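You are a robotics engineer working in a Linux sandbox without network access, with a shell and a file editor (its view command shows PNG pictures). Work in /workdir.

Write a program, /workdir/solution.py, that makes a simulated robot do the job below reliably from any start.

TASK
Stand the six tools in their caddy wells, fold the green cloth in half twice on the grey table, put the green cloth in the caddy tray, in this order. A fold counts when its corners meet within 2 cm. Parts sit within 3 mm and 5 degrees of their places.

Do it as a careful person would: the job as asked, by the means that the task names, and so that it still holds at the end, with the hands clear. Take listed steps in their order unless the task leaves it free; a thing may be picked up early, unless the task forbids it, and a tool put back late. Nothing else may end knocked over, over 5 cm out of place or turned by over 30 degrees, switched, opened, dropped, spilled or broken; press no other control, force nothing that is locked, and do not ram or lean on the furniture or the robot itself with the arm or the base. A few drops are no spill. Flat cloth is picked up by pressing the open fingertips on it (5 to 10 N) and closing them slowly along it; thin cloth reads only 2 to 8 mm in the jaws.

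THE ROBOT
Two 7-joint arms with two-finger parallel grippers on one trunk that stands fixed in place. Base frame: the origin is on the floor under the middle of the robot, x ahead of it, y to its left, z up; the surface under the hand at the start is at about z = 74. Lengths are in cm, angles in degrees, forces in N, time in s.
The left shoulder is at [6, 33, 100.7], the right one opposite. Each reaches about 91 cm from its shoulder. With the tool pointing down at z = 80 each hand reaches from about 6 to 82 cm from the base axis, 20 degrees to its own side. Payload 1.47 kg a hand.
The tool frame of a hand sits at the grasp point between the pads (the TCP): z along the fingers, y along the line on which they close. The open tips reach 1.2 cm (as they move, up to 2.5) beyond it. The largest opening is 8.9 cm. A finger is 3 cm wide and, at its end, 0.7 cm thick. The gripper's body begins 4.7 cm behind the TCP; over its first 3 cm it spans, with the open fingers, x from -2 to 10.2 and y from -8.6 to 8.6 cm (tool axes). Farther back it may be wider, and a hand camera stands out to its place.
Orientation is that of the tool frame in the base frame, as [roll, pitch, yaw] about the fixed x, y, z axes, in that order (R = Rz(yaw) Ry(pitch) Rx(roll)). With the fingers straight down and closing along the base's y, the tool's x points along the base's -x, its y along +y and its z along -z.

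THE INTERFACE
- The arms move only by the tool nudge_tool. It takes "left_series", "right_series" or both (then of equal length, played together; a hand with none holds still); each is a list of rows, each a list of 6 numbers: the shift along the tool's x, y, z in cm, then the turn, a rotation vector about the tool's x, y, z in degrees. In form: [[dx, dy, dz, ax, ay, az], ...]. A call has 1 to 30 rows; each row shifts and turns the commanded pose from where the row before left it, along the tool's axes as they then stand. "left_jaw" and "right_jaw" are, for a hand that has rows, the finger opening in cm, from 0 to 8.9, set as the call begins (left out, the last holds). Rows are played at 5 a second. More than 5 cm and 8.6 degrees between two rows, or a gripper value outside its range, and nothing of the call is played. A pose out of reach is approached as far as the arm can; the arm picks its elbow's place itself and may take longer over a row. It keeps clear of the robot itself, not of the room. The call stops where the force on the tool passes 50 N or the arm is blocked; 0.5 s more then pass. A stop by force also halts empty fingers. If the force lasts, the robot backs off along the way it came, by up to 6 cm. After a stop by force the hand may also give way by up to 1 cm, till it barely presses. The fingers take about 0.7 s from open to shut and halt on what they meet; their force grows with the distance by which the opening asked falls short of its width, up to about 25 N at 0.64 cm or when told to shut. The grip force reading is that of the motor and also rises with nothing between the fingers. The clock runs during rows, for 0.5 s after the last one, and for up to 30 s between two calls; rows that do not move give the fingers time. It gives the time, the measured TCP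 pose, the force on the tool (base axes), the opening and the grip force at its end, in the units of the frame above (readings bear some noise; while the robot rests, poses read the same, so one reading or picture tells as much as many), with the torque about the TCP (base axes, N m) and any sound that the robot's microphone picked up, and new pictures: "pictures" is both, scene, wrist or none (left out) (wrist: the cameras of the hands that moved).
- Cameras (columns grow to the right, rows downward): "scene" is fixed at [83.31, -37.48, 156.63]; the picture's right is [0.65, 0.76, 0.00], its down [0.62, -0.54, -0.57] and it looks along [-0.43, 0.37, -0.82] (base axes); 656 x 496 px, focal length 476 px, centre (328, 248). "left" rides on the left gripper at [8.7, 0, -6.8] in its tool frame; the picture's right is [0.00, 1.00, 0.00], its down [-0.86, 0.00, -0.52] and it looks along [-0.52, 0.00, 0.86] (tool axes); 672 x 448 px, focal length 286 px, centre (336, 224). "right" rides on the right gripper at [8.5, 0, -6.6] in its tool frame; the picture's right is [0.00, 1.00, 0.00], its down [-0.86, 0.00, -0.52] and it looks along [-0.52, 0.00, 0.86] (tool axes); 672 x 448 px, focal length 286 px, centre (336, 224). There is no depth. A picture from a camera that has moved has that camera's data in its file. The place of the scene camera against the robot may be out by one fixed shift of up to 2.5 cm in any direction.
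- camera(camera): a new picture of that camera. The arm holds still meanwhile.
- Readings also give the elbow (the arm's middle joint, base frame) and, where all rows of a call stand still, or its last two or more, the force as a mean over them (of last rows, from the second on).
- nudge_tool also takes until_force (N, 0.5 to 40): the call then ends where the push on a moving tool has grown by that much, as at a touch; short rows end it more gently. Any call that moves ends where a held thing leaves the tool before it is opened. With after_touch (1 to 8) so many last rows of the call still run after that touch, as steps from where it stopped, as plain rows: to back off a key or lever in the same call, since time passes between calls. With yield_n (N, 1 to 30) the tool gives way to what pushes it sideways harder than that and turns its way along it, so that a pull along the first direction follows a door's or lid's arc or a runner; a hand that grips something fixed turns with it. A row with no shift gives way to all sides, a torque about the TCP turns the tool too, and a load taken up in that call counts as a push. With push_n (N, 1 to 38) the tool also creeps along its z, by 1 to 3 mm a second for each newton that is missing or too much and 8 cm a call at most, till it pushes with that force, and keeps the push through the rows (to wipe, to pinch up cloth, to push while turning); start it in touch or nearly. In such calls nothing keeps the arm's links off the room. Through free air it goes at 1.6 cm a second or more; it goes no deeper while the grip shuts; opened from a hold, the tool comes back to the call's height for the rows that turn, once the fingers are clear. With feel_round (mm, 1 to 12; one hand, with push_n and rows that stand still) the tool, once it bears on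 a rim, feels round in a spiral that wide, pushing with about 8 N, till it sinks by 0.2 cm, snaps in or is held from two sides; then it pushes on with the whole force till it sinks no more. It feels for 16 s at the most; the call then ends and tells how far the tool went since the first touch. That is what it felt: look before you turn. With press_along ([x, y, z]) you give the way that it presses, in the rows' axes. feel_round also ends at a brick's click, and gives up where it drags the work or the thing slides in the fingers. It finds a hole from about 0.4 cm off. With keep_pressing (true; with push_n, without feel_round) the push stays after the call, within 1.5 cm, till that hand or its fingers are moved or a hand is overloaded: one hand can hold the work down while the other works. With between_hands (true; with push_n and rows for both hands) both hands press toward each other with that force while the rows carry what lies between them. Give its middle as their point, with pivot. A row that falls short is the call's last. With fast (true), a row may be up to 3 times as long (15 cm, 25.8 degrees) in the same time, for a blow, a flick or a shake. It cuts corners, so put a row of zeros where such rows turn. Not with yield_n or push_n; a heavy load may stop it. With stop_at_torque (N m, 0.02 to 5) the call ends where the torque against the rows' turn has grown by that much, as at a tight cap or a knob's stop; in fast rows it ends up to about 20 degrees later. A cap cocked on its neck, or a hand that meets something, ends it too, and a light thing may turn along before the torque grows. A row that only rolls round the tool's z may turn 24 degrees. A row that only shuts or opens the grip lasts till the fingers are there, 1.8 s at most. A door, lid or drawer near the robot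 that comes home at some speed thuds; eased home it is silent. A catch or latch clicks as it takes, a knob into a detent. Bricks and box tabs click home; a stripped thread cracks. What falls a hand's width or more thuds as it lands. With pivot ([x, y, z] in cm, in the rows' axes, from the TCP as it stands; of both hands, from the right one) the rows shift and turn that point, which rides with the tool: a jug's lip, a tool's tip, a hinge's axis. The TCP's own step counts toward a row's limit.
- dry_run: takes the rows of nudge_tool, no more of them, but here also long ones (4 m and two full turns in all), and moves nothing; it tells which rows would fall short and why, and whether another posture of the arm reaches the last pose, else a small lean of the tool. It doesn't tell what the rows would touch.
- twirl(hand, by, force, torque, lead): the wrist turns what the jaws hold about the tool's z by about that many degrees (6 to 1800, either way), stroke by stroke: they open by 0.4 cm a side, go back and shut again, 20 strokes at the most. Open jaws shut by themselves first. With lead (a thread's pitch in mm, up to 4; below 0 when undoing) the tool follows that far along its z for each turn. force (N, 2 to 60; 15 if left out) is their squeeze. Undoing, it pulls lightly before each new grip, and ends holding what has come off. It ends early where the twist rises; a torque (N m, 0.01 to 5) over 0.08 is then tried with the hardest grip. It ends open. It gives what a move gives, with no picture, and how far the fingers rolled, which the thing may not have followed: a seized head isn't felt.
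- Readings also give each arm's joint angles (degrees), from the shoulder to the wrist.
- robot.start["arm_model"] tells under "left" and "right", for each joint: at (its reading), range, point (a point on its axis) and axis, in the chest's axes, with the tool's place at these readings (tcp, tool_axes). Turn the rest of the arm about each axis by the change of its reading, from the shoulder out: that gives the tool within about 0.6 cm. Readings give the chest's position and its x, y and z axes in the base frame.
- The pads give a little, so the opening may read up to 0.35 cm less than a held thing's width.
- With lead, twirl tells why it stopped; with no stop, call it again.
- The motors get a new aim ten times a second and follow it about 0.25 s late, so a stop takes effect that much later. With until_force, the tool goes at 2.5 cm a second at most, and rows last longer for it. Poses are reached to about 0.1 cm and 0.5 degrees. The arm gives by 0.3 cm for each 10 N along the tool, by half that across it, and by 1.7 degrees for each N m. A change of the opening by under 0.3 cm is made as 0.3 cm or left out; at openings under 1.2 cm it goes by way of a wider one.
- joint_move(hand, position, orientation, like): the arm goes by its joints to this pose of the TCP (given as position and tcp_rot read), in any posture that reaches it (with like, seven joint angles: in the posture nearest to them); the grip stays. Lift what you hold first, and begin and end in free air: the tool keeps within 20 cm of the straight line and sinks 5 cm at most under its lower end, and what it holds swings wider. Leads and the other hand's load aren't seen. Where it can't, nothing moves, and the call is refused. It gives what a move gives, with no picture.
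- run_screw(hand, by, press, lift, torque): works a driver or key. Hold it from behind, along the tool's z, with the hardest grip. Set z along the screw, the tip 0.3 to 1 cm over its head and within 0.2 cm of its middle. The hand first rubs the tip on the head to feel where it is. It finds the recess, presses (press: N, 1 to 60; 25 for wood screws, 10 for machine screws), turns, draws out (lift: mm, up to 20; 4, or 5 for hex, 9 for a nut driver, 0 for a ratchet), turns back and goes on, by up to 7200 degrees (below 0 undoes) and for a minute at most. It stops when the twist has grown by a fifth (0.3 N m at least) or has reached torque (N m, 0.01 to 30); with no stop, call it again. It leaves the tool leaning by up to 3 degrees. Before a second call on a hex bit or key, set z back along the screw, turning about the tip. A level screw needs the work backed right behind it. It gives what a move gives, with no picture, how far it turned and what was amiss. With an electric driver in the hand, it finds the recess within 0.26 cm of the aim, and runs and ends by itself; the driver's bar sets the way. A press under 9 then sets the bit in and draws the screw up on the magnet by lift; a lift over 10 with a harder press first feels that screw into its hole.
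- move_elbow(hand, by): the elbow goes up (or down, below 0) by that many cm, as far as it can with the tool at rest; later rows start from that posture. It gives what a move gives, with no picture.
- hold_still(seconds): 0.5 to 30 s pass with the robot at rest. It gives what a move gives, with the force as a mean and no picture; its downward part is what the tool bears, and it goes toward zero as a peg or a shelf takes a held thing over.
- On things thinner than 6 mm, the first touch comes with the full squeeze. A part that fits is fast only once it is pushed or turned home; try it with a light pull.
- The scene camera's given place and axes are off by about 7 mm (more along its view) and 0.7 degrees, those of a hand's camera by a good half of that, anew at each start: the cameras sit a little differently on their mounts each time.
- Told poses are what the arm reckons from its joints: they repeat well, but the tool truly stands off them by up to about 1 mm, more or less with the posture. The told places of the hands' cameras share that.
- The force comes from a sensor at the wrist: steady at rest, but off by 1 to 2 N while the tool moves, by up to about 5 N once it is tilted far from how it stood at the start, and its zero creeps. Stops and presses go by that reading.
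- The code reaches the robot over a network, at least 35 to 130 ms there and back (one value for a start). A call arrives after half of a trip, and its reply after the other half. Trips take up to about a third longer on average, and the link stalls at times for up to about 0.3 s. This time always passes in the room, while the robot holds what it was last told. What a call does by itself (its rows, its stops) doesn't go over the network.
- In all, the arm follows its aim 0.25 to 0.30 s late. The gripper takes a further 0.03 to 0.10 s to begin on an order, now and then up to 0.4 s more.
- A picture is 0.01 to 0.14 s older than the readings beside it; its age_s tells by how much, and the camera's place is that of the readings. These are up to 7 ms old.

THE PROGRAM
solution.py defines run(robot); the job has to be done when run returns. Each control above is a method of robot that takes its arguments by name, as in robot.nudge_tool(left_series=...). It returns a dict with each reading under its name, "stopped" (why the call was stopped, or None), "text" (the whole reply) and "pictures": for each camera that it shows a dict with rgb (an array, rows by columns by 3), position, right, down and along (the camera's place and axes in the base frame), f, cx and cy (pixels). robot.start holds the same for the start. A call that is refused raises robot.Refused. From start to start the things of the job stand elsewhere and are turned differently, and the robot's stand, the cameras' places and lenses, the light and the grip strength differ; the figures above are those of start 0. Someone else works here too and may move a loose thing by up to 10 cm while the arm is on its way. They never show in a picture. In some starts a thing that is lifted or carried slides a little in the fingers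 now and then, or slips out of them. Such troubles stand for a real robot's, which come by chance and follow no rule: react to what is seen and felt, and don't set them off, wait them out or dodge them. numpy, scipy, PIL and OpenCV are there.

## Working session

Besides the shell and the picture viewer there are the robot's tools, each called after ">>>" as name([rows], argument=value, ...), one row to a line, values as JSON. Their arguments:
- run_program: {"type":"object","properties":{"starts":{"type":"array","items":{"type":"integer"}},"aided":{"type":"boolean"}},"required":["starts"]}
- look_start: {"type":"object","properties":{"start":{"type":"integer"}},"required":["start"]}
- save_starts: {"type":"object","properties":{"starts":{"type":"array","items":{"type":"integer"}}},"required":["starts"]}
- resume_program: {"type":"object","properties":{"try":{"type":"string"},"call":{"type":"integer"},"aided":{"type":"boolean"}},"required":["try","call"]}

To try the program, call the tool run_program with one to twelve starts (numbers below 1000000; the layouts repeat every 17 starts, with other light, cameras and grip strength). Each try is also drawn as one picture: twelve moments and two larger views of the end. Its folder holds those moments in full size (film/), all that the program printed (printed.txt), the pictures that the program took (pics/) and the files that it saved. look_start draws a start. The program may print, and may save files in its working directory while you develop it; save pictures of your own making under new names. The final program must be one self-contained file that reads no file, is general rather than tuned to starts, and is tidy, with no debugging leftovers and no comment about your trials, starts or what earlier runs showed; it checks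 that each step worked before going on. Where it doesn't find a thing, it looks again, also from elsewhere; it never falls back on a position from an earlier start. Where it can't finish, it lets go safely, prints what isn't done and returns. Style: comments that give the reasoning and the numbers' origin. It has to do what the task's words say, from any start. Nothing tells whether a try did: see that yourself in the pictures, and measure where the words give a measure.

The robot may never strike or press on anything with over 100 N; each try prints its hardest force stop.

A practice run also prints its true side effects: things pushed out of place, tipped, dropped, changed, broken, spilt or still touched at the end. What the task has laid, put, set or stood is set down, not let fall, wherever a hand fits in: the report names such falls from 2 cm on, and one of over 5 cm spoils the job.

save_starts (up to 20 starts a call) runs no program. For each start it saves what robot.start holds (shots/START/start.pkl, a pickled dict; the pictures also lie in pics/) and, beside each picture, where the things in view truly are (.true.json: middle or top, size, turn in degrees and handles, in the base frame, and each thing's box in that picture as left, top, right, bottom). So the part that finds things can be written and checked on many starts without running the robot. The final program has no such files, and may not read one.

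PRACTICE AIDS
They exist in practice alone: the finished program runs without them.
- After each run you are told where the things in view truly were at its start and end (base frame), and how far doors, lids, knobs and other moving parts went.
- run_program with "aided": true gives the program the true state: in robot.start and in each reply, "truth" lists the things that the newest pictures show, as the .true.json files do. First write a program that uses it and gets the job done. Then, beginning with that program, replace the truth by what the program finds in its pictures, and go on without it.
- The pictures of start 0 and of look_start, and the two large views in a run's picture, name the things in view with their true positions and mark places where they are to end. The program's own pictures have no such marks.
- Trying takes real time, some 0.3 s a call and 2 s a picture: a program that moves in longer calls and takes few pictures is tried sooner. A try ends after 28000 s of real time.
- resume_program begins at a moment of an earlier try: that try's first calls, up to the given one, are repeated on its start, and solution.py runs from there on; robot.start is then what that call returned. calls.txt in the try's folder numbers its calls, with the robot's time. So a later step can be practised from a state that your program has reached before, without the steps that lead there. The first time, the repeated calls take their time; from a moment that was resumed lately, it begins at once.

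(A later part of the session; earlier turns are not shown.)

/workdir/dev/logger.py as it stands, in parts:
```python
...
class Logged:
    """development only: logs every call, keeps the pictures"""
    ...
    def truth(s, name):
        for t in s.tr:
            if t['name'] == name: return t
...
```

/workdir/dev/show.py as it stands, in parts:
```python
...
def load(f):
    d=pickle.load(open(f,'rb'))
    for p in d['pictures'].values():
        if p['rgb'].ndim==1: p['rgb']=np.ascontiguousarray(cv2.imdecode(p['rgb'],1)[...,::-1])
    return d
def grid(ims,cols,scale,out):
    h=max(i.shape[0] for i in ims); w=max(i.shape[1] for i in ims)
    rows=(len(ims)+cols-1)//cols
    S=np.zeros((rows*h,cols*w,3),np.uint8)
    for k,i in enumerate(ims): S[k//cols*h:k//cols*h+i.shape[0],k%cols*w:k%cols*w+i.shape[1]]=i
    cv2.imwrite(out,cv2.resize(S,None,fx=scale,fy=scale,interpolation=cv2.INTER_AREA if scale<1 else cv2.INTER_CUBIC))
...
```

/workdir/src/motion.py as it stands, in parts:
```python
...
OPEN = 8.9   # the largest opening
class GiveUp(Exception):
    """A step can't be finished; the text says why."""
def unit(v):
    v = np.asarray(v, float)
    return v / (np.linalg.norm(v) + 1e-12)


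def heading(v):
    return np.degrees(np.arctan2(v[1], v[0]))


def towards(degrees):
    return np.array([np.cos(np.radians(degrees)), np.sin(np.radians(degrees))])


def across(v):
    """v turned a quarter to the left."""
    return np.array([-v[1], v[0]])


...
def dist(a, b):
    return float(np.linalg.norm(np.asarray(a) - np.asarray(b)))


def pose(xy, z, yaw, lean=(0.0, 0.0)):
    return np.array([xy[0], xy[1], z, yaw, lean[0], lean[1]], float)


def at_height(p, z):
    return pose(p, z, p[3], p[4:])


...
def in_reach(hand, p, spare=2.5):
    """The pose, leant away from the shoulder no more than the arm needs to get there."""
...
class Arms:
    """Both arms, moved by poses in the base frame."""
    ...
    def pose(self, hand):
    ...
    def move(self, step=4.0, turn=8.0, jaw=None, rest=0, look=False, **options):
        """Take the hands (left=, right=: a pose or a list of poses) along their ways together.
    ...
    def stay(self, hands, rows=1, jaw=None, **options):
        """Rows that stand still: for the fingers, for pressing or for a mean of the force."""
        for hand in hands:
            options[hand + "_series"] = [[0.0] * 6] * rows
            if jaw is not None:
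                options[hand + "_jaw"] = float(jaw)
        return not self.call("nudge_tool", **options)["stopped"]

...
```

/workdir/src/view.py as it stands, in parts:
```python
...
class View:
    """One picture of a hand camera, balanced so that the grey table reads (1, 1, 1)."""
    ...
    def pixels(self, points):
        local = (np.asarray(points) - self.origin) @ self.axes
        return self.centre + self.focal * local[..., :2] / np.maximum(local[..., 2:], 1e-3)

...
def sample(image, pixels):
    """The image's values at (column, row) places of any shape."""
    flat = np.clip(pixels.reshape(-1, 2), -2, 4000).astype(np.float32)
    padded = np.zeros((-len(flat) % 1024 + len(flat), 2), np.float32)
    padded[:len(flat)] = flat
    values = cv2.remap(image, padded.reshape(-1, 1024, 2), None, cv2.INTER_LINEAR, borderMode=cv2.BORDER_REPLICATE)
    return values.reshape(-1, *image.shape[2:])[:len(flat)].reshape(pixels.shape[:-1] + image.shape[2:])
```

View /workdir/viz/a.png

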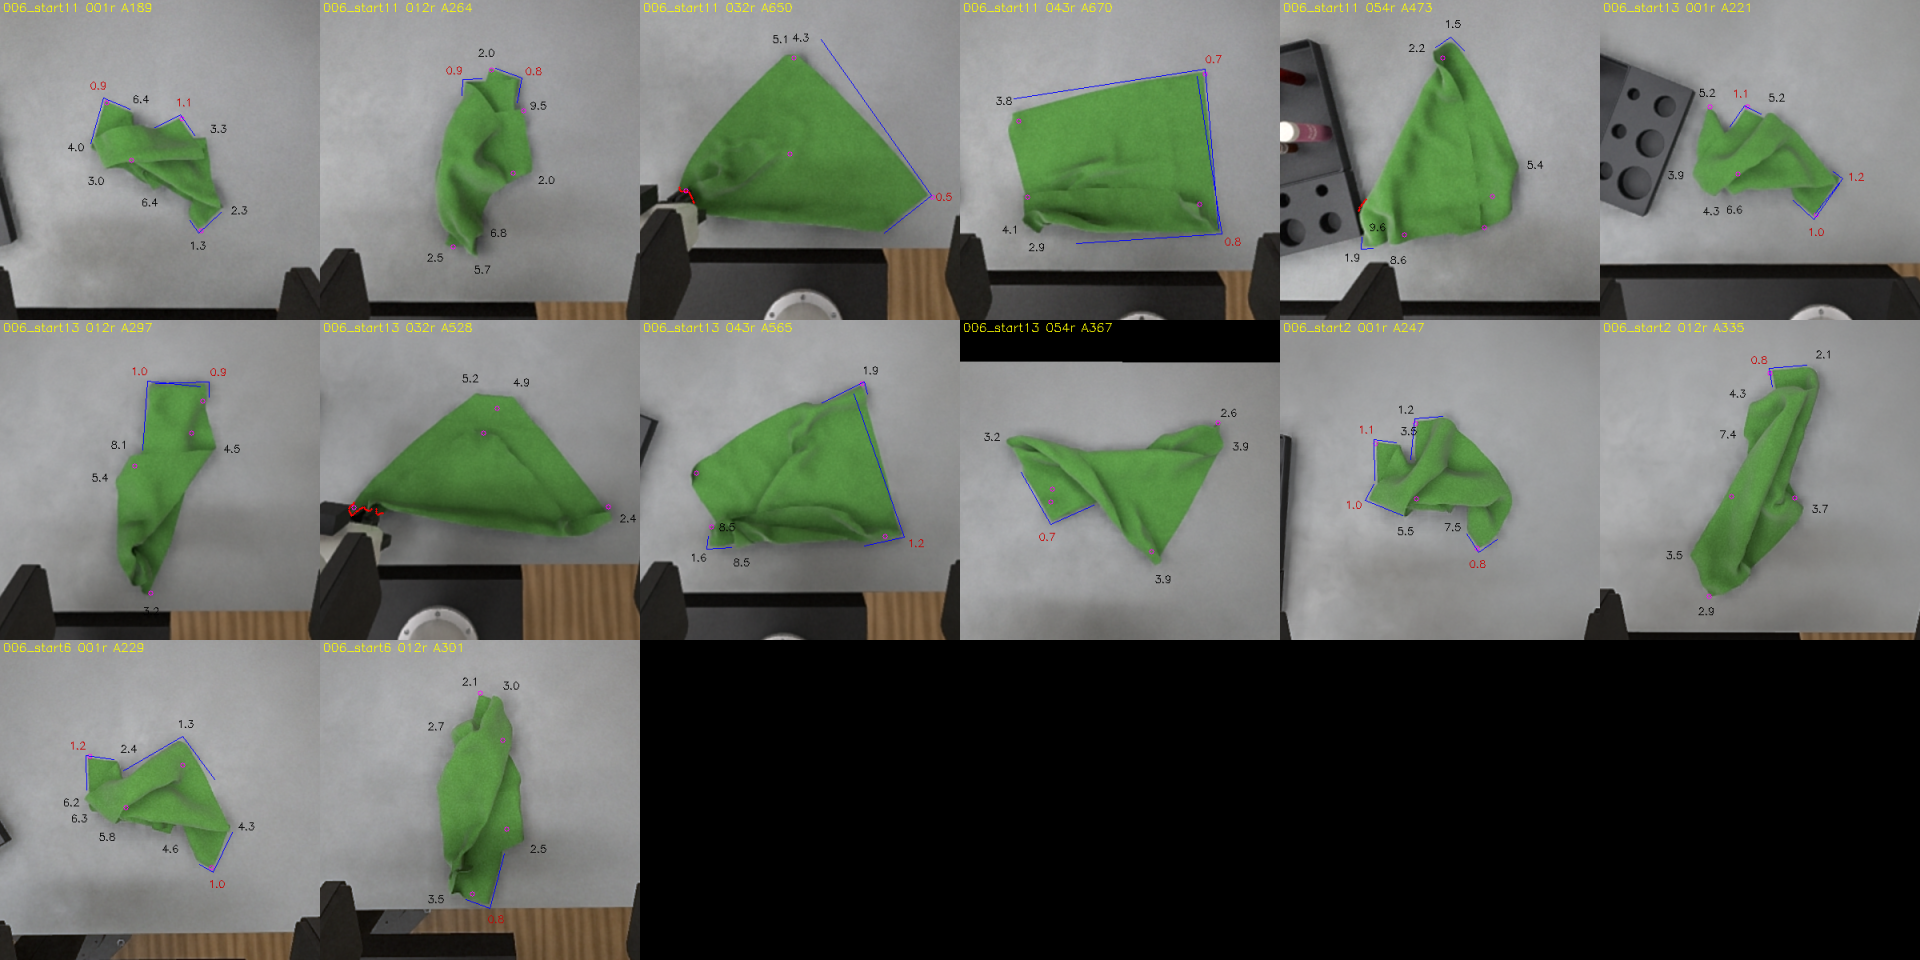

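```bash
cd /workdir && python3 - <<'E'
import json,glob
for s in (0,1,5):
    t=json.load(open(f'shots/{s}/pics/000_scene.true.json'))['things']
    for x in t:
        if s==0 or x['name'] in('green cloth','cleaning caddy'): print(s,{k:v for k,v in x.items() if k!='box'})
E
cat runs/006_start1/printed.txt; ls runs/006_start1 runs/003_start0; tail -3 runs/006_start1/calls.txt | cut -c1-300; python3 dev/show.py 3 0.9 '003_start0'
```

```text
0 {'name': 'putty pot', 'centre': [41.5, 10.2, 76.9], 'size': [5.0, 5.0, 5.0], 'yaw': -91.0, 'tilt': 0, 'foot_top_z': [74.4, 79.4]}
0 {'name': 'lens fluid bottle', 'centre': [42.1, 17.2, 77.4], 'size': [1.6, 1.6, 6.1], 'yaw': -91.0, 'tilt': 0, 'foot_top_z': [74.4, 80.5]}
0 {'name': 'air blower', 'centre': [32.6, 14.3, 79.8], 'size': [4.0, 4.0, 10.8], 'yaw': -91.0, 'tilt': 0, 'foot_top_z': [74.4, 85.2]}
0 {'name': 'red lens brush', 'centre': [32.2, 20.8, 78.8], 'size': [2.0, 2.0, 8.9], 'yaw': -91.0, 'tilt': 0, 'foot_top_z': [74.4, 83.3]}
0 {'name': 'screen spray', 'centre': [33.0, 7.6, 79.5], 'size': [3.0, 3.0, 10.2], 'yaw': -91.0, 'tilt': 0, 'foot_top_z': [74.4, 84.6]}
0 {'name': 'swab tube', 'centre': [41.2, 22.5, 78.5], 'size': [2.6, 2.6, 8.2], 'yaw': -91.0, 'tilt': 0, 'foot_top_z': [74.4, 82.6]}
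0 {'name': 'green cloth', 'centre': [52.0, -23.1, 75.6], 'corners': [[45.6, -36.6, 74.1], [53.1, -36.5, 75.0], [56.9, -13.6, 74.1], [46.9, -14.2, 75.4]], 'top_z': 79.2, 'own_corners': [[56.9, -13.6, 74.1], [49.6, -18.9, 74.1], [45.6, -36.6, 74.1], [61.5, -19.9, 74.1]], 'lies_open': 0.27}
0 {'name': 'grey table', 'top': [63.5, -37.2, 74.0], 'size': [131.6, 79.0], 'yaw': -90.0}
0 {'name': 'caddy tray', 'top': [37.4, 14.8, 74.4], 'size': [19.8, 19.8], 'yaw': -91.0}
0 {'name': 'cleaning caddy', 'centre': [42.4, 14.7, 75.2], 'size': [20.6, 30.6, 2.4], 'yaw': -91.0, 'tilt': 0, 'foot_top_z': [74.0, 76.4]}
0 {'name': 'thumb nut', 'centre': [51.3, 44.2, 83.6], 'size': [2.1, 2.1, 1.3], 'yaw': -90.0, 'tilt': 0, 'foot_top_z': [83.0, 84.3]}
0 {'name': 'scrap tray', 'centre': [53.5, 35.5, 75.2], 'size': [7.5, 10.0, 2.5], 'yaw': -90.0, 'tilt': 0, 'foot_top_z': [74.0, 76.5]}
0 {'name': 'battery cell', 'centre': [51.3, 47.1, 78.1], 'size': [1.8, 1.8, 6.6], 'yaw': -90.0, 'tilt': 0, 'foot_top_z': [74.8, 81.4]}
0 {'name': 'contact lid', 'centre': [51.3, 50.5, 82.2], 'size': [15.6, 4.4, 1.5], 'yaw': -90.0, 'tilt': 0, 'foot_top_z': [81.5, 83.0]}
0 {'name': 'cell frame', 'centre': [51.3, 50.5, 81.0], 'size': [14.6, 3.4, 0.9], 'yaw': -90.0, 'tilt': 0, 'foot_top_z': [80.6, 81.5]}
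0 {'name': 'scorched cell', 'centre': [51.3, 49.4, 78.1], 'size': [1.8, 1.8, 6.6], 'yaw': -90.0, 'tilt': 0, 'foot_top_z': [74.8, 81.4]}
1 {'name': 'green cloth', 'centre': [36.2, -38.8, 76.1], 'corners': [[27.5, -49.4, 74.1], [31.9, -51.5, 74.4], [42.7, -30.0, 74.1], [33.5, -30.5, 77.1]], 'top_z': 80.4, 'own_corners': [[42.7, -30.0, 74.1], [33.1, -36.1, 74.1], [27.5, -49.4, 74.1], [42.8, -38.8, 74.2]], 'lies_open': 0.19}
1 {'name': 'cleaning caddy', 'centre': [41.8, 0.4, 75.2], 'size': [20.6, 30.6, 2.4], 'yaw': 52.0, 'tilt': 0, 'foot_top_z': [74.0, 76.4]}
5 {'name': 'green cloth', 'centre': [39.4, -24.9, 76.0], 'corners': [[33.1, -18.1, 78.3], [34.9, -37.3, 74.1], [43.5, -36.7, 75.2], [46.9, -17.4, 74.6]], 'top_z': 80.5, 'own_corners': [[46.9, -17.4, 74.6], [37.9, -21.9, 74.1], [34.9, -37.3, 74.1], [45.3, -22.1, 74.1]], 'lies_open': 0.23}
5 {'name': 'cleaning caddy', 'centre': [39.7, 1.5, 75.2], 'size': [20.6, 30.6, 2.4], 'yaw': -87.0, 'tilt': 0, 'foot_top_z': [74.0, 76.4]}
style 0
kite area 278 open 0.29 top 77.7 sides [10.6  7.6 26.7 20.1] diag [27.7  7.2]
stretch 41.8
triangle area 551 open 0.56 top 77.4 sides [27.4 31.5 25.6 21.1] diag [ 9.2 38.7]
stretch 28.9
laid area 796 open 0.8 top 76.8 sides [28.3 25.4 31.7 18.6] diag [38.2 35.7]
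stretch 29.3
relaid area 964 open 0.97 top 75.6 sides [30.2 29.9 30.6 30.1] diag [42.2 43.2]
stretch 28.2
relaid area 752 open 0.97 top 75.6 sides [28.9 27.9 29.4 30.4] diag [42.  40.4]
runs/003_start0:
calls.txt
film
film.png
pics
printed.txt
r001.pkl
r002.pkl
r003.pkl
r004.pkl
r005.pkl
r006.pkl
r007.pkl
r024.pkl
solution.py

runs/006_start1:
calls.txt
film
film.png
log.txt
pics
printed.txt
r001.pkl
r002.pkl
r007.pkl
r012.pkl
r013.pkl
r018.pkl
r021.pkl
r022.pkl
r027.pkl
r030.pkl
r032.pkl
r033.pkl
r038.pkl
r041.pkl
r043.pkl
r044.pkl
r049.pkl
r052.pkl
r054.pkl
r055.pkl
r060.pkl
r063.pkl
r065.pkl
solution.py
63 158.2 s nudge_tool
64 159.5 s nudge_tool
65 160.9 s nudge_tool
10
```

View /workdir/viz/a.png

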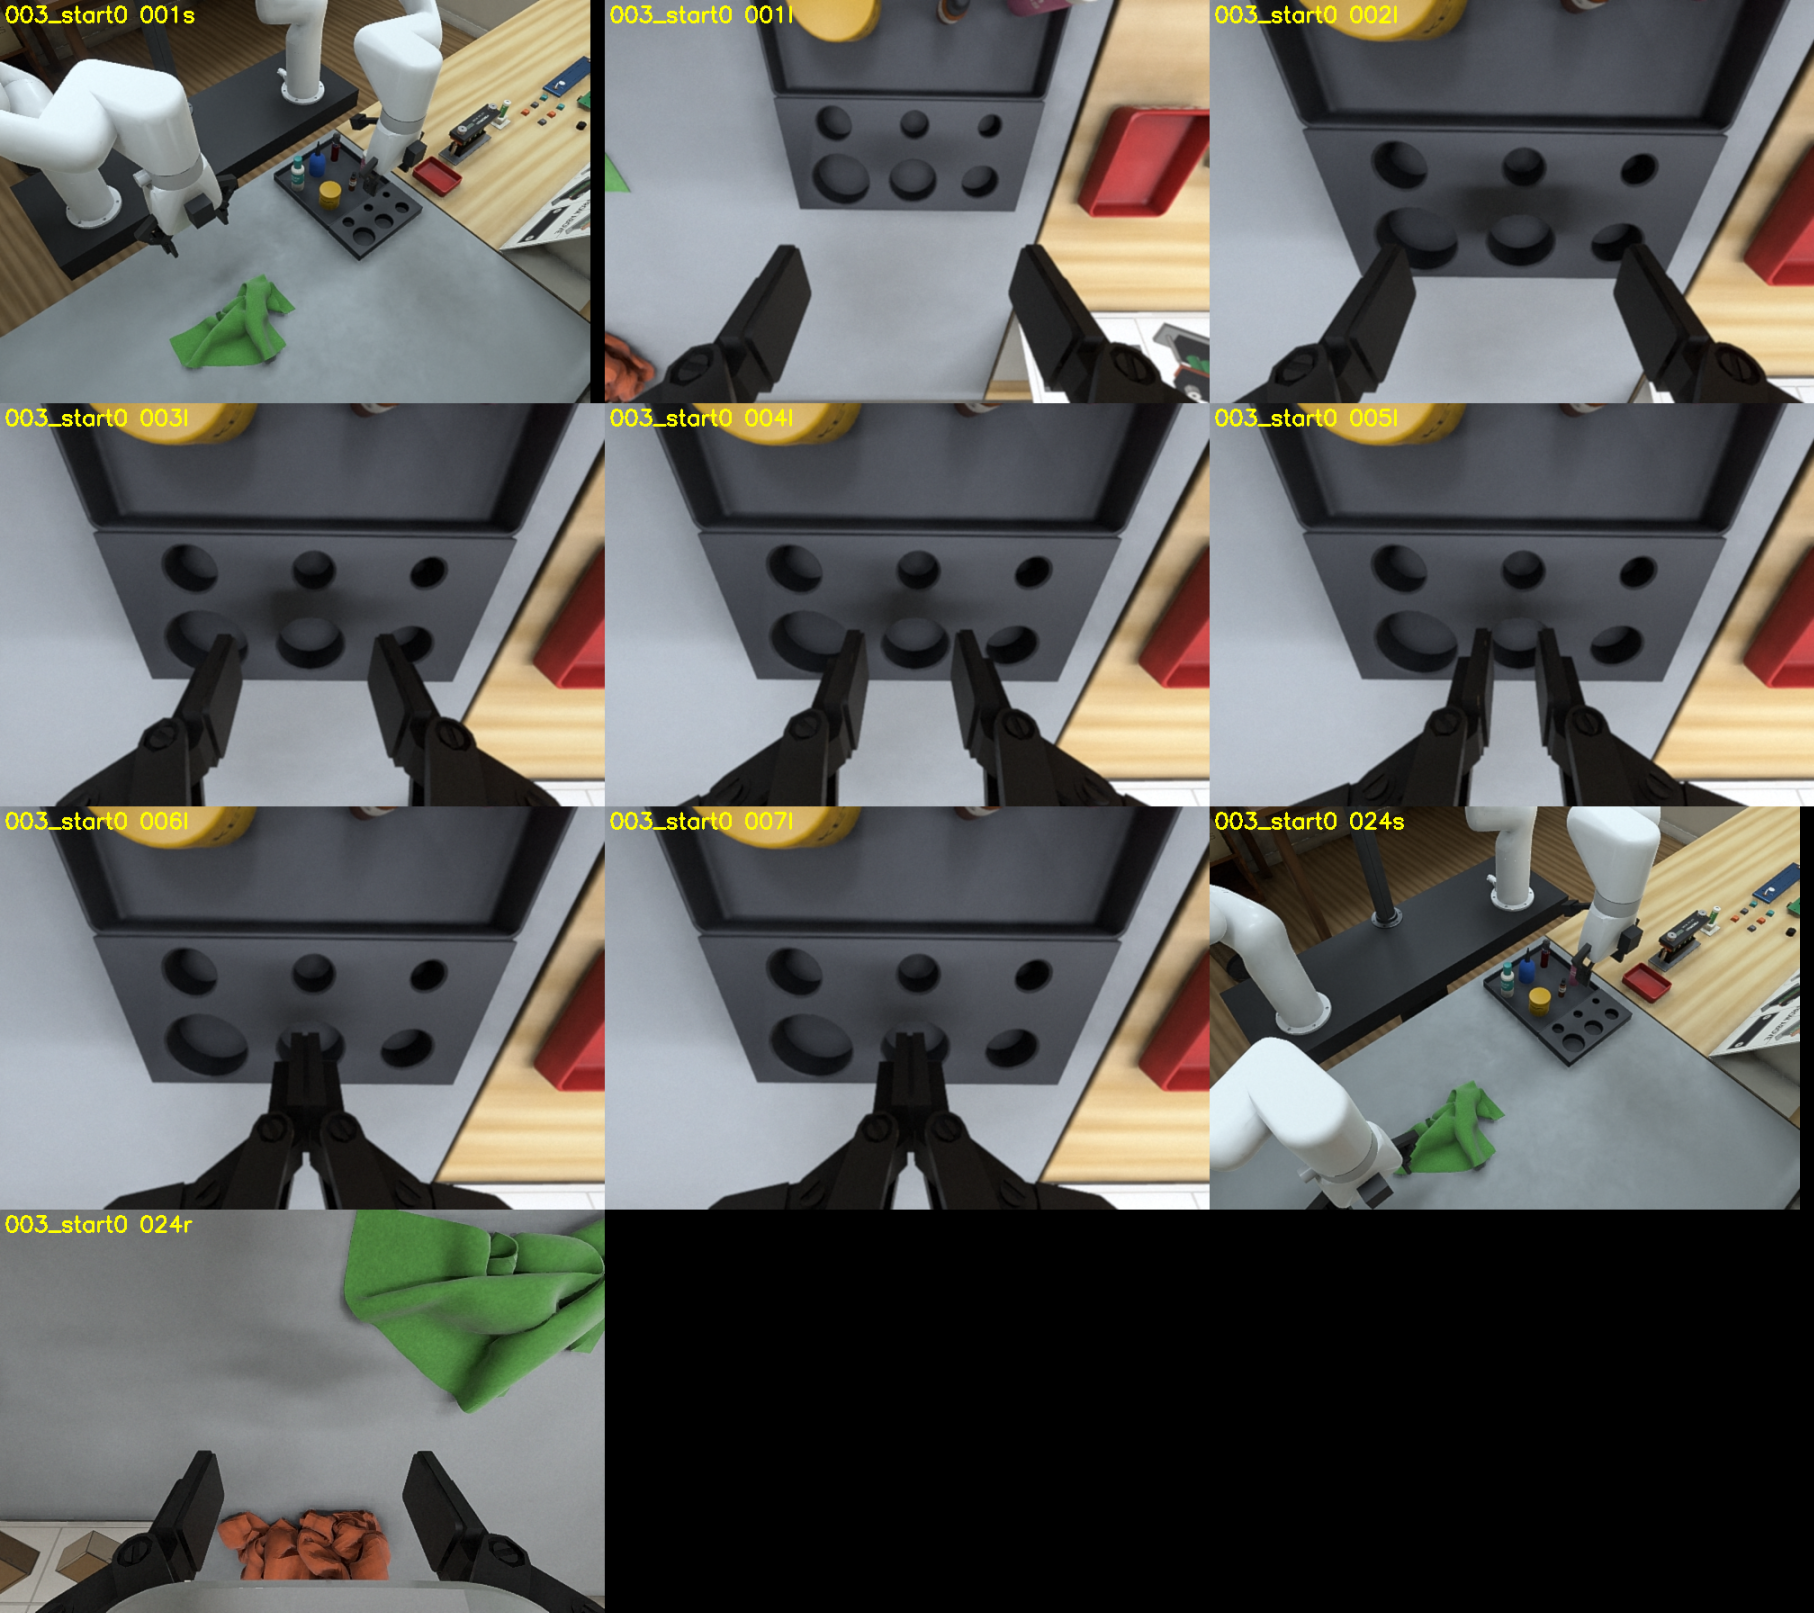

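```bash
cd /workdir && cat > dev/p5.py <<'E'

TABLE = 74.0
class X:
    def __init__(s, robot):
        s.R = Logged(robot); s.A = Arms(s.R)
    def go(s, **k):
        ok = s.A.move(**k)
        if not ok and 'until_force' not in k: raise GiveUp(s.A.reading['stopped'])
    def tc(s): return np.array(s.R.truth('green cloth')['own_corners'])
    def look(s, xy, park=False):
        A = s.A; r = A.pose('right')
        k = dict(right=[at_height(r, max(r[2], 88)), pose(np.array(xy) + [-2, 0], 98, -180, (20, 0))])
        if park:
            l = A.pose('left'); k['left'] = [at_height(l, max(l[2], 92)), pose((32, 0), 102, 60)]
        s.go(**k, jaw=OPEN, look=True)
        C = s.tc(); print('corners', C.tolist(), 'top', s.R.truth('green cloth')['top_z'], 'call', s.R.n)
    def pinch(s, P, opening, force=6):
        A = s.A
        s.go(**{h: [in_reach(h, at_height(p, 90)), in_reach(h, at_height(p, TABLE + 1.5))] for h, p in P.items()}, jaw=opening, look=True)
        s.go(**{h: in_reach(h, at_height(p, TABLE - 0.5)) for h, p in P.items()}, step=0.45, until_force=3)
        A.stay(list(P), 2, push_n=force)
        A.stay(list(P), 1, jaw=0, push_n=force)
        s.go(**{h: at_height(A.pose(h), TABLE + 1.5) for h in P}, step=1)
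        A.stay(list(P), 1, jaw=0, pictures='both')
    def lay(s, ends, way, hang, drag, lean=20, low=0.8):
        """ends: hand -> xy where the held line ends up; way: direction of travel"""
        A = s.A; W = {}; W0 = {}
        for h, xy in ends.items():
            p = A.pose(h); yaw = p[3]
            start = xy - way * (hang + drag)
            W0[h] = [in_reach(h, at_height(p, TABLE + hang + 3)), in_reach(h, pose(start, TABLE + hang + 3, yaw))]
            W[h] = [in_reach(h, pose(start + way * 2, TABLE + hang, yaw)), in_reach(h, pose(start + way * 9, TABLE + hang - 3, yaw)),
                    in_reach(h, pose(xy - 2 * way, TABLE + low + 1, yaw, -way * lean)), in_reach(h, pose(xy, TABLE + low, yaw, -way * lean))]
        s.go(**W0, step=3, rest=2)
        A.stay(list(ends), 1, pictures='both')
        s.go(**W, step=2, look=True)
        A.stay(list(ends), 1, jaw=1.5, pictures='both')
        s.go(**{h: [pose(xy + 2.5 * way, TABLE + low, W[h][-1][3], W[h][-1][4:]), pose(xy + 4 * way, TABLE + low + 4, W[h][-1][3], W[h][-1][4:])] for h, xy in ends.items()}, step=1.5)

def run(robot):
    x = X(robot); A = x.A
    C = x.tc()[:, :2]
    FL, FR, NL, NR = [C[np.argmax(C @ v)] for v in ([1, 1], [1, -1], [-1, 1], [-1, -1])]
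    ul, ur = unit(NL - FL), unit(NR - FR)
    ML, MR = FL + 15.3 * ul, FR + 15.3 * ur
    e = unit(MR - ML)
    yaw = heading(e) + 180
    x.pinch({'left': pose(ML + 1.2 * e, 0, yaw), 'right': pose(MR - 1.2 * e, 0, yaw - 360)}, 3)
    l, r = A.pose('left'), A.pose('right'); d = dist(l[:2], r[:2]) - 0.2
    way = across(-e)
    x.lay({'left': np.array([30, -27.]), 'right': np.array([30, -27.]) + d * e}, way, 14.5, 8)
    x.look((38, -41), park=True)
    C = x.tc()[:, :2]
    L = C[C[:, 1] > -41].mean(0); R = C[C[:, 1] < -41].mean(0); e = unit(R - L); way = across(-e)
    mid = (L + R) / 2 + 7.6 * way
    x.pinch({'right': pose(mid, 0, heading(e) - 90)}, 3)
    x.lay({'right': mid + 10 * e}, e, 14.5, 8)
    x.look(mid + 2 * e)
E
cat src/motion.py src/view.py src/cloth_see.py dev/logger.py dev/p5.py > solution.py
```

```text
(no output)
```

>>> resume_program(try="006_start1", call=54, aided=true)

```text
start 1: the program ran to its end; ended at 186 s after 24 calls; force stops 0; side effects: none; picture: runs/007_start1/film.png
truly, at the start (base frame, cm): putty pot middle [45.2, 3.5, 76.9], turned 52.0 degrees; lens fluid bottle middle [40.5, -1.7, 77.4], turned 52.0 degrees; air blower middle [49.8, -5.2, 79.8], turned 52.0 degrees; red lens brush middle [46.2, -10.6, 78.8], turned 52.0 degrees; screen spray middle [53.5, 0.4, 79.5], turned 52.0 degrees; swab tube middle [38.0, -6.5, 78.5], turned 52.0 degrees; green cloth middle [36.2, -38.8, 76.1], its own corners [[42.7, -30.0, 74.1], [33.1, -36.1, 74.1], [27.5, -49.4, 74.1], [42.8, -38.8, 74.2]], 19% lying open; grey table top [58.5, -47.2, 74.0], turned -90.0 degrees; caddy tray top [45.7, -2.7, 74.4], turned 52.0 degrees; cleaning caddy middle [41.8, 0.4, 75.2], turned 52.0 degrees; thumb nut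 middle [46.3, 34.2, 83.6], turned -90.0 degrees; scrap tray middle [48.5, 25.5, 75.2], turned -90.0 degrees; battery cell middle [46.3, 37.1, 78.1], turned -90.0 degrees; contact lid middle [46.3, 40.5, 82.2], turned -90.0 degrees; cell frame middle [46.3, 40.5, 81.0], turned -90.0 degrees; powerpack base middle [46.3, 40.5, 79.0], turned -90.0 degrees
truly, at the end (base frame, cm): putty pot middle [45.2, 3.5, 76.9], turned 52.0 degrees; lens fluid bottle middle [40.5, -1.7, 77.4], turned 52.0 degrees; air blower middle [49.8, -5.2, 79.8], turned 52.0 degrees; red lens brush middle [46.2, -10.6, 78.8], turned 52.0 degrees; screen spray middle [53.5, 0.4, 79.5], turned 52.0 degrees; swab tube middle [38.0, -6.5, 78.5], turned 52.0 degrees; green cloth middle [37.3, -44.3, 74.5], its own corners [[44.2, -36.7, 74.7], [44.4, -37.3, 74.1], [44.7, -36.7, 75.0], [44.2, -36.3, 74.9]], 27% lying open; grey table top [58.5, -47.2, 74.0], turned -90.0 degrees; caddy tray top [45.7, -2.7, 74.4], turned 52.0 degrees; cleaning caddy middle [41.8, 0.4, 75.2], turned 52.0 degrees; thumb nut middle [46.3, 34.2, 83.6], turned -90.0 degrees; scrap tray middle [48.5, 25.5, 75.2], turned -90.0 degrees
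corners [[44.3, -57.0, 74.1], [44.4, -57.2, 74.2], [45.7, -26.1, 74.1], [45.3, -26.0, 74.1]] top 75.7 call 12
corners [[44.2, -36.7, 74.7], [44.4, -37.3, 74.1], [44.7, -36.7, 75.0], [44.2, -36.3, 74.9]] top 76.1 call 24
```

```bash
cd /workdir; cut -c1-250 runs/007_start1/log.txt; python3 dev/show.py 4 0.7 '007_start1::rs'
```

```text
  #1 nudge w5 t138.7 left_jaw=3.0 right_jaw=3.0  | l [43.98, -26.18, 75.45, 89.42, 1.28, -1.51] 19 F[0.1, -0.2, 0.1] g2.95 0.0 j7 -26.4 | r [43.67, -54.2, 75.54, -271.0, 0.21, 0.3] 19 F[0.1, 0.1, 0.2] g3.02 0.1 j7 72.5
      cloth [[29.0, -54.9, 75.6], [58.8, -56.2, 74.1], [59.3, -25.6, 74.1], [29.2, -24.7, 75.3]] 0.97 75.6
  #2 nudge w10 t140.5 until_force=3 TOUCH | l [44.0, -26.33, 74.17, 88.91, 0.87, -1.32] 5 F[0.3, -0.3, 0.0] g2.95 0.1 j7 -27.2 | r [43.56, -54.38, 74.15, -270.9, -0.1, -0.2] 5 F[-0.1, 0.1, 1.7] g3.02 0.1 j7 74.7
  #3 nudge w13 t141.6 push_n=6  | l [44.06, -26.42, 74.07, 88.91, 0.97, -1.52] 2 F[-0.3, 1.3, 6.3] g2.99 0.2 j7 -27.2 | r [43.57, -54.38, 74.12, -270.9, -0.0, -0.3] 2 F[-1.0, 0.5, 7.4] g3.02 0.5 j7 74.9
  #4 nudge w37 t147.2 push_n=6 left_jaw=0.0 right_jaw=0.0  | l [44.13, -26.5, 74.06, 88.82, 1.06, -1.82] 1 F[-0.9, 0.8, 7.1] g0.25 9.0 j7 -27.3 | r [43.62, -54.38, 74.11, -270.9, 0.2, -0.2] 1 F[0.0, 0.4, 6.0] g0.29 3.4 j7 74.6
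  #5 nudge w41 t148.2   | l [44.01, -26.3, 74.82, 88.81, 0.87, -1.52] 2 F[0.0, -0.5, -0.2] g0.25 8.8 j7 -27.3 | r [43.48, -54.29, 75.23, -270.9, -0.0, 0.0] 2 F[-0.2, 0.1, -0.1] g0.29 3.9 j7 72.7
  #6 nudge w46 t149.1 left_jaw=0.0 right_jaw=0.0  | l [44.0, -26.31, 74.92, 88.81, 0.87, -1.52] 1 F[-0.1, -0.3, -0.2] g0.25 8.9 j7 -27.3 | r [43.49, -54.31, 75.22, -270.9, -0.0, 0.0] 1 F[-0.2, 0.0, 0.0] g0.29 3.9 j7 72.7
      cloth [[30.2, -54.9, 75.5], [57.3, -56.3, 74.1], [58.3, -25.4, 74.1], [30.3, -24.8, 75.3]] 0.89 76.4
  #7 nudge w61 t152.2   | l [52.48, -27.31, 91.51, 89.02, 11.13, -14.19] 12 F[-0.2, -0.4, -0.4] g0.25 9.0 j7 -32.2 | r [52.12, -55.21, 91.49, -270.9, -0.0, 0.0] 12 F[-0.2, 0.0, 0.1] g0.29 3.1 j7 70.7
  #8 nudge w65 t153.1   | l [52.46, -27.32, 91.49, 89.02, 11.13, -14.19] 1 F[-0.1, -0.4, -0.3] g0.25 9.4 j7 -32.2 | r [52.1, -55.2, 91.49, -270.9, -0.0, 0.0] 1 F[-0.1, 0.2, 0.1] g0.29 4.0 j7 70.6
      cloth [[50.5, -56.1, 77.9], [51.7, -57.0, 77.7], [54.5, -26.2, 77.4], [51.0, -26.1, 77.9]] 0.09 92.7
  #9 nudge w84 t156.8   | l [31.68, -27.03, 75.72, 88.72, 19.89, -0.55] 16 F[0.1, -0.3, -0.1] g0.25 9.2 j7 3.1 | r [30.42, -54.81, 75.26, -270.86, 19.89, -0.5] 16 F[0.2, 0.2, 0.3] g0.29 3.5 j7 -14.1
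      > left hand out of reach, approached as far as the arm can: row 15 (row 15: the arm would meet the other arm; short by 1.0 cm and 0.0 degrees)
      cloth [[44.3, -57.0, 74.1], [44.4, -57.2, 74.2], [45.7, -26.1, 74.1], [45.3, -26.0, 74.1]] 0.49 76.9
  #10 nudge w90 t157.9 left_jaw=1.5 right_jaw=1.5  | l [31.65, -27.05, 75.72, 88.62, 19.89, -0.58] 1 F[0.0, -0.6, -0.2] g1.44 0.1 j7 3.1 | r [30.44, -54.8, 75.25, -270.77, 19.8, -0.47] 1 F[0.1, 0.1, 0.2] g1.48 0.0 j7 -13.9
      cloth [[44.3, -57.0, 74.1], [44.4, -57.2, 74.2], [45.7, -26.1, 74.1], [45.3, -26.0, 74.1]] 0.49 76.2
  #11 nudge w95 t159.8   | l [31.65, -27.06, 75.72, 88.62, 19.89, -0.58] 6 F[-0.1, -0.4, -0.2] g1.44 0.1 j7 3.1 | r [29.29, -54.8, 75.09, -270.92, 20.1, -0.22] 6 F[0.1, 0.0, 0.0] g1.48 0.1 j7 -9.7
      > left hand out of reach, approached as far as the arm can: row 1 (row 1: the arm would meet the other arm; short by 1.4 cm and 0.0 degrees)
  #12 nudge w103 t163.8 left_jaw=8.9 right_jaw=8.9  | l [32.04, 0.02, 101.95, 59.9, -0.37, -0.25] 17 F[0.1, -0.3, -0.4] g8.89 0.2 j7 -70.1 | r [36.02, -40.92, 97.97, -179.95, 19.9, -0.27] 17 F[0.0, 0.2, 0.4] g8.89 0.0 j7 -18.3
      cloth [[44.3, -57.0, 74.1], [44.4, -57.2, 74.2], [45.7, -26.1, 74.1], [45.3, -26.0, 74.1]] 0.5 75.7
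  #13 nudge w106 t166.1 right_jaw=3.0  | r [37.38, -41.29, 75.43, -182.4, 0.1, 0.1] 8 F[-0.1, -0.1, 0.3] g2.95 0.1 j7 -12.5
      cloth [[44.3, -57.0, 74.1], [44.4, -57.2, 74.2], [45.7, -26.1, 74.1], [45.3, -26.0, 74.1]] 0.5 75.7
  #14 nudge w110 t167.8 until_force=3 TOUCH | r [37.39, -41.27, 74.21, -181.9, 0.1, 0.1] 5 F[-0.3, 0.3, 0.9] g2.95 0.1 j7 -13.1
  #15 nudge w114 t168.9 push_n=6  | r [37.39, -41.28, 74.16, -181.9, 0.3, -0.01] 2 F[-0.3, 1.1, 7.1] g2.95 0.2 j7 -13.2
  #16 nudge w123 t170.4 push_n=6 right_jaw=0.0  | r [37.48, -41.32, 74.22, -182.2, 0.39, -0.22] 1 F[0.2, -1.0, 6.2] g0.5 23.1 j7 -12.3
  #17 nudge w132 t171.4   | r [37.32, -41.26, 75.26, -182.3, 0.1, -0.0] 2 F[0.0, -0.1, 0.0] g0.47 23.0 j7 -12.5
  #18 nudge w141 t172.3 right_jaw=0.0  | r [37.32, -41.26, 75.26, -181.8, 0.1, -0.0] 1 F[0.2, 0.1, 0.0] g0.47 22.9 j7 -13.0
      cloth [[44.2, -55.7, 74.1], [44.3, -55.9, 74.2], [45.5, -27.0, 74.1], [45.2, -26.8, 74.1]] 0.46 77.3
  #19 nudge w172 t175.6   | r [37.85, -28.83, 91.49, -181.8, 0.1, 0.1] 13 F[0.1, 0.0, -0.1] g0.47 22.4 j7 3.8
  #20 nudge w179 t176.5   | r [37.85, -28.85, 91.49, -181.8, 0.1, -0.0] 1 F[0.2, 0.0, -0.1] g0.47 23.0 j7 3.8
      cloth [[44.4, -29.1, 76.8], [44.2, -29.7, 76.9], [45.5, -25.8, 77.2], [44.2, -29.0, 76.2]] 0.09 92.8
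  #21 nudge w214 t180.4   | r [36.86, -51.3, 74.77, -182.13, 0.53, 19.79] 16 F[0.0, 0.2, 0.5] g0.47 23.0 j7 -59.0
      cloth [[44.2, -36.7, 74.8], [44.4, -37.3, 74.2], [44.7, -36.7, 75.0], [44.2, -36.3, 75.0]] 0.26 76.6
  #22 nudge w222 t181.5 right_jaw=1.5  | r [36.84, -51.24, 74.77, -182.02, 0.6, 19.99] 1 F[0.1, 0.2, 0.2] g1.48 0.1 j7 -59.3
      cloth [[44.2, -36.7, 74.7], [44.4, -37.3, 74.1], [44.8, -36.6, 74.9], [44.2, -36.3, 74.9]] 0.26 76.3
  #23 nudge w226 t183.2   | r [36.83, -55.28, 78.78, -182.1, 0.73, 19.99] 5 F[0.1, 0.1, 0.3] g1.48 0.0 j7 -58.4
  #24 nudge w228 t185.4 right_jaw=8.9  | r [35.1, -43.35, 97.98, -179.88, 20.1, 0.14] 8 F[-0.1, -0.1, 0.3] g8.89 0.0 j7 -27.7
      cloth [[44.2, -36.7, 74.7], [44.4, -37.3, 74.1], [44.7, -36.7, 75.0], [44.2, -36.3, 74.9]] 0.27 76.1
18
```

View /workdir/viz/a.png

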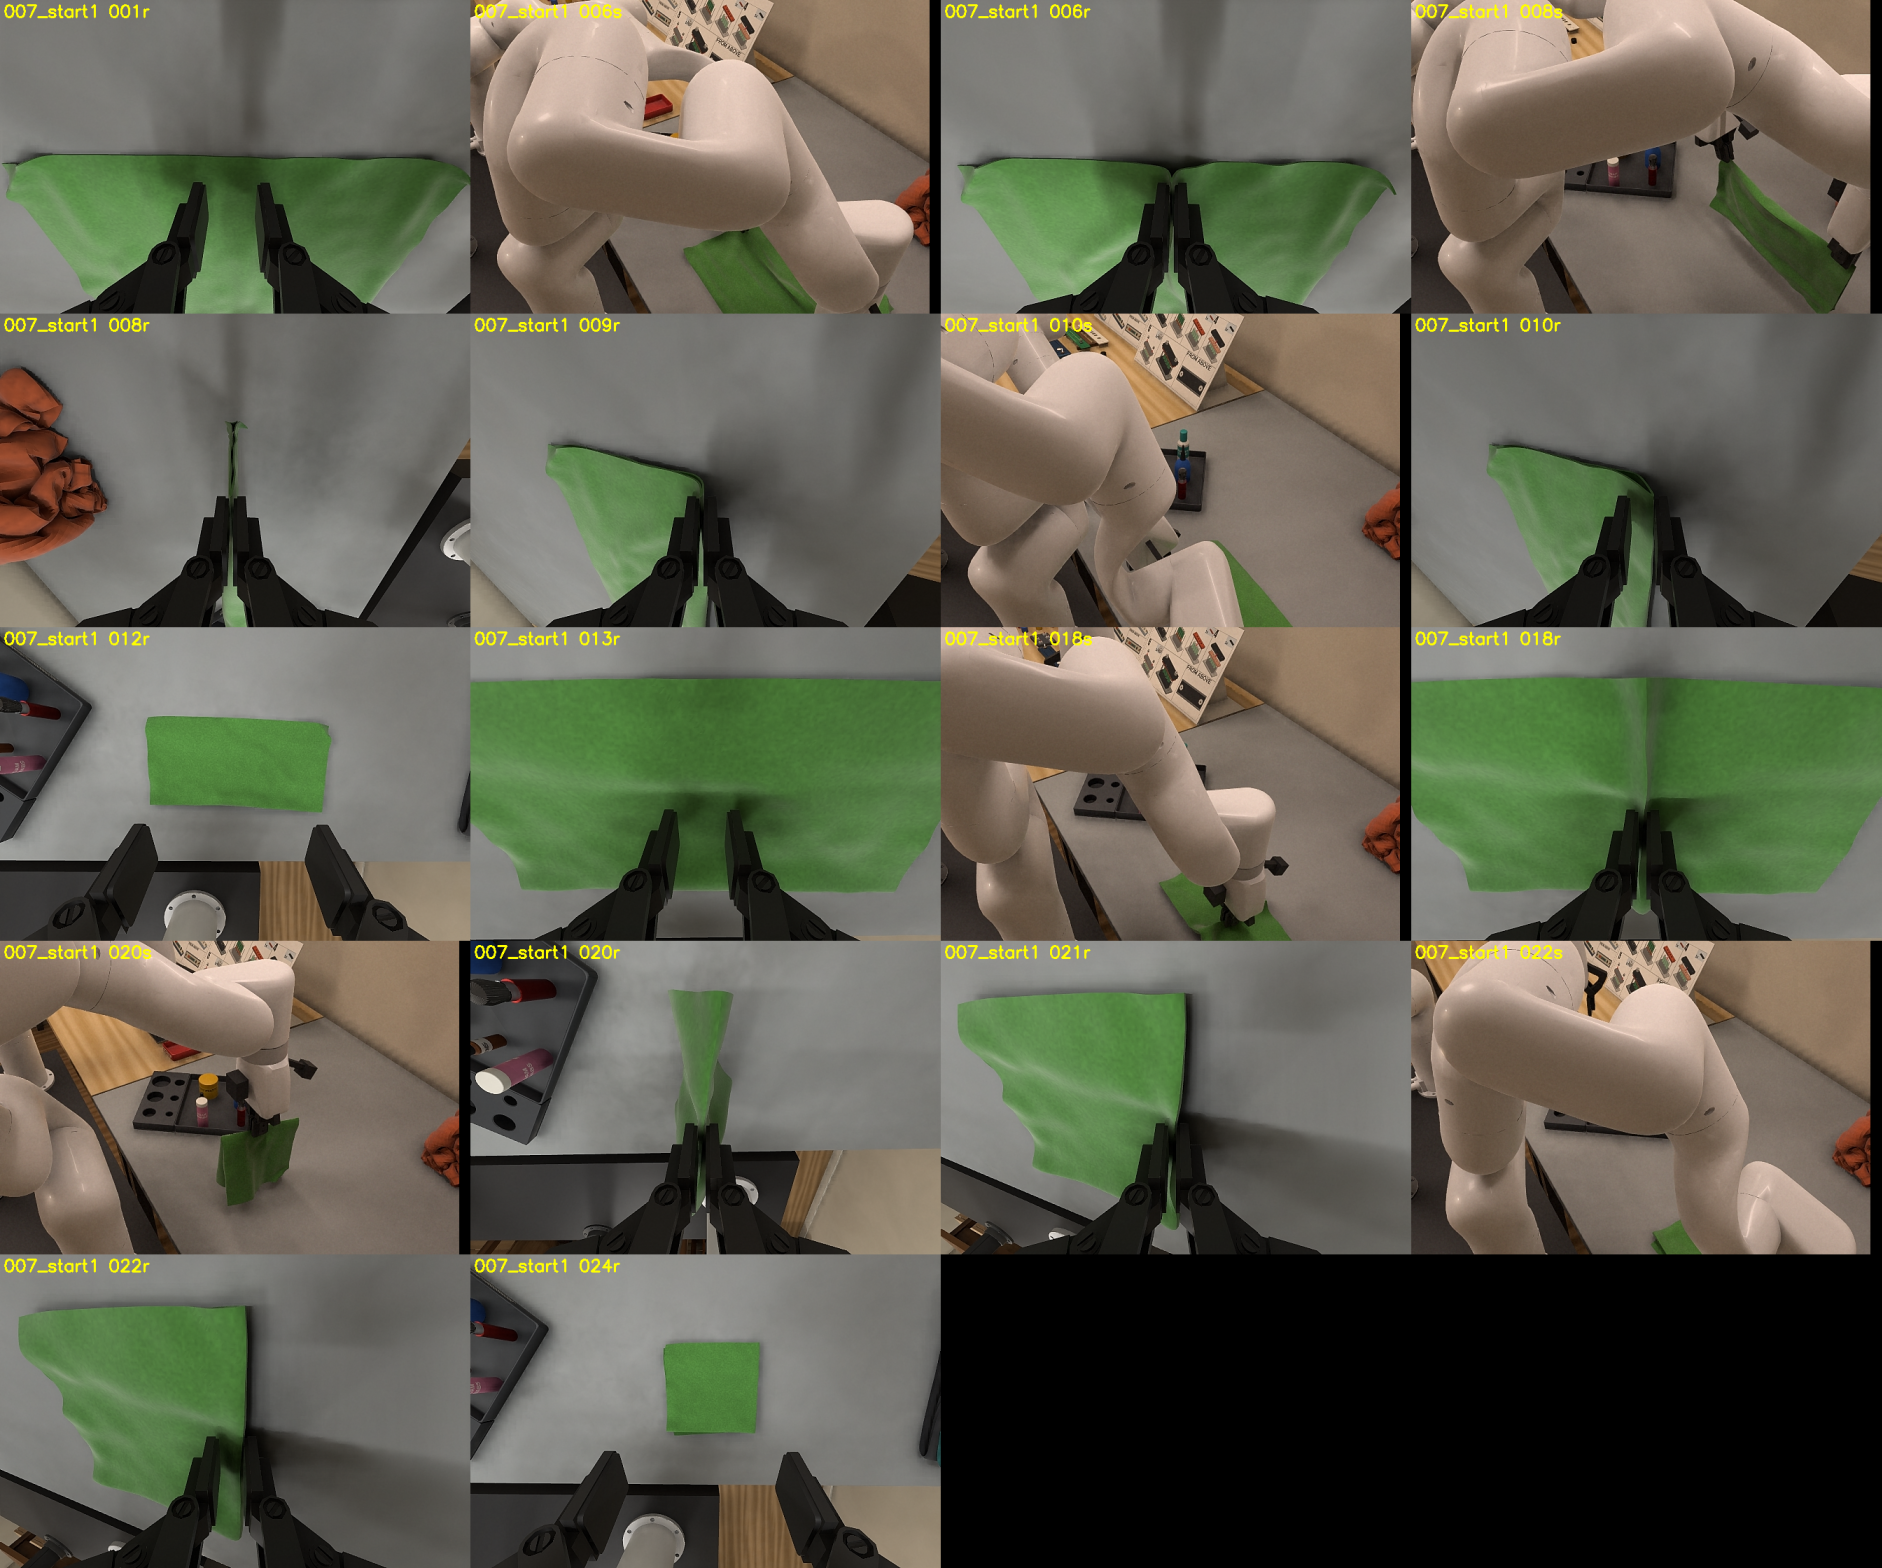

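```bash
cd /workdir && cat runs/007_start1/calls.txt | head -3; wc -l runs/007_start1/calls.txt; python3 - <<'E'
import sys; sys.path.insert(0,'dev')
from show import load, grid
exec(open('src/motion.py').read()+open('src/view.py').read())
ims=[]
for n in (1,6):
    d=load(f'runs/003_start0/r{n:03d}.pkl'); v=View(d['pictures']['left'])
    c=np.array([42.4,14.7]); u=towards(-91); w=across(u)
    res=0.025
    a=np.arange(-12,12,res); b=np.arange(3,17,res)
    P=c+a[None,:,None]*u+b[:,None,None]*w
    X=np.concatenate([P,np.full(P.shape[:2]+(1,),76.4)],-1)
    im=np.clip(sample(v.rgb,v.pixels(X))*330,0,255).astype(np.uint8)[...,::-1].copy()
    for k in range(-12,13,2): cv2.putText(im,str(k),(int((k+12)/res),12),0,0.4,(0,0,255),1); im[:20,min(int((k+12)/res),im.shape[1]-1)]=(0,0,255)
    for k in range(4,17,2): cv2.putText(im,str(k),(0,int((k-3)/res)),0,0.4,(0,0,255),1); im[int((k-3)/res),:20]=(0,0,255)
    ims.append(im); print(v.origin, u, w)
grid(ims,2,1,'viz/a.png')
E
```

```text
1 6.0 s nudge_tool
2 8.8 s nudge_tool
3 10.1 s nudge_tool
78 runs/007_start1/calls.txt
[43.79 14.6  97.12] [-0.01745241 -0.9998477 ] [ 0.9998477  -0.01745241]
[43.67 14.63 88.88] [-0.01745241 -0.9998477 ] [ 0.9998477  -0.01745241]
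```

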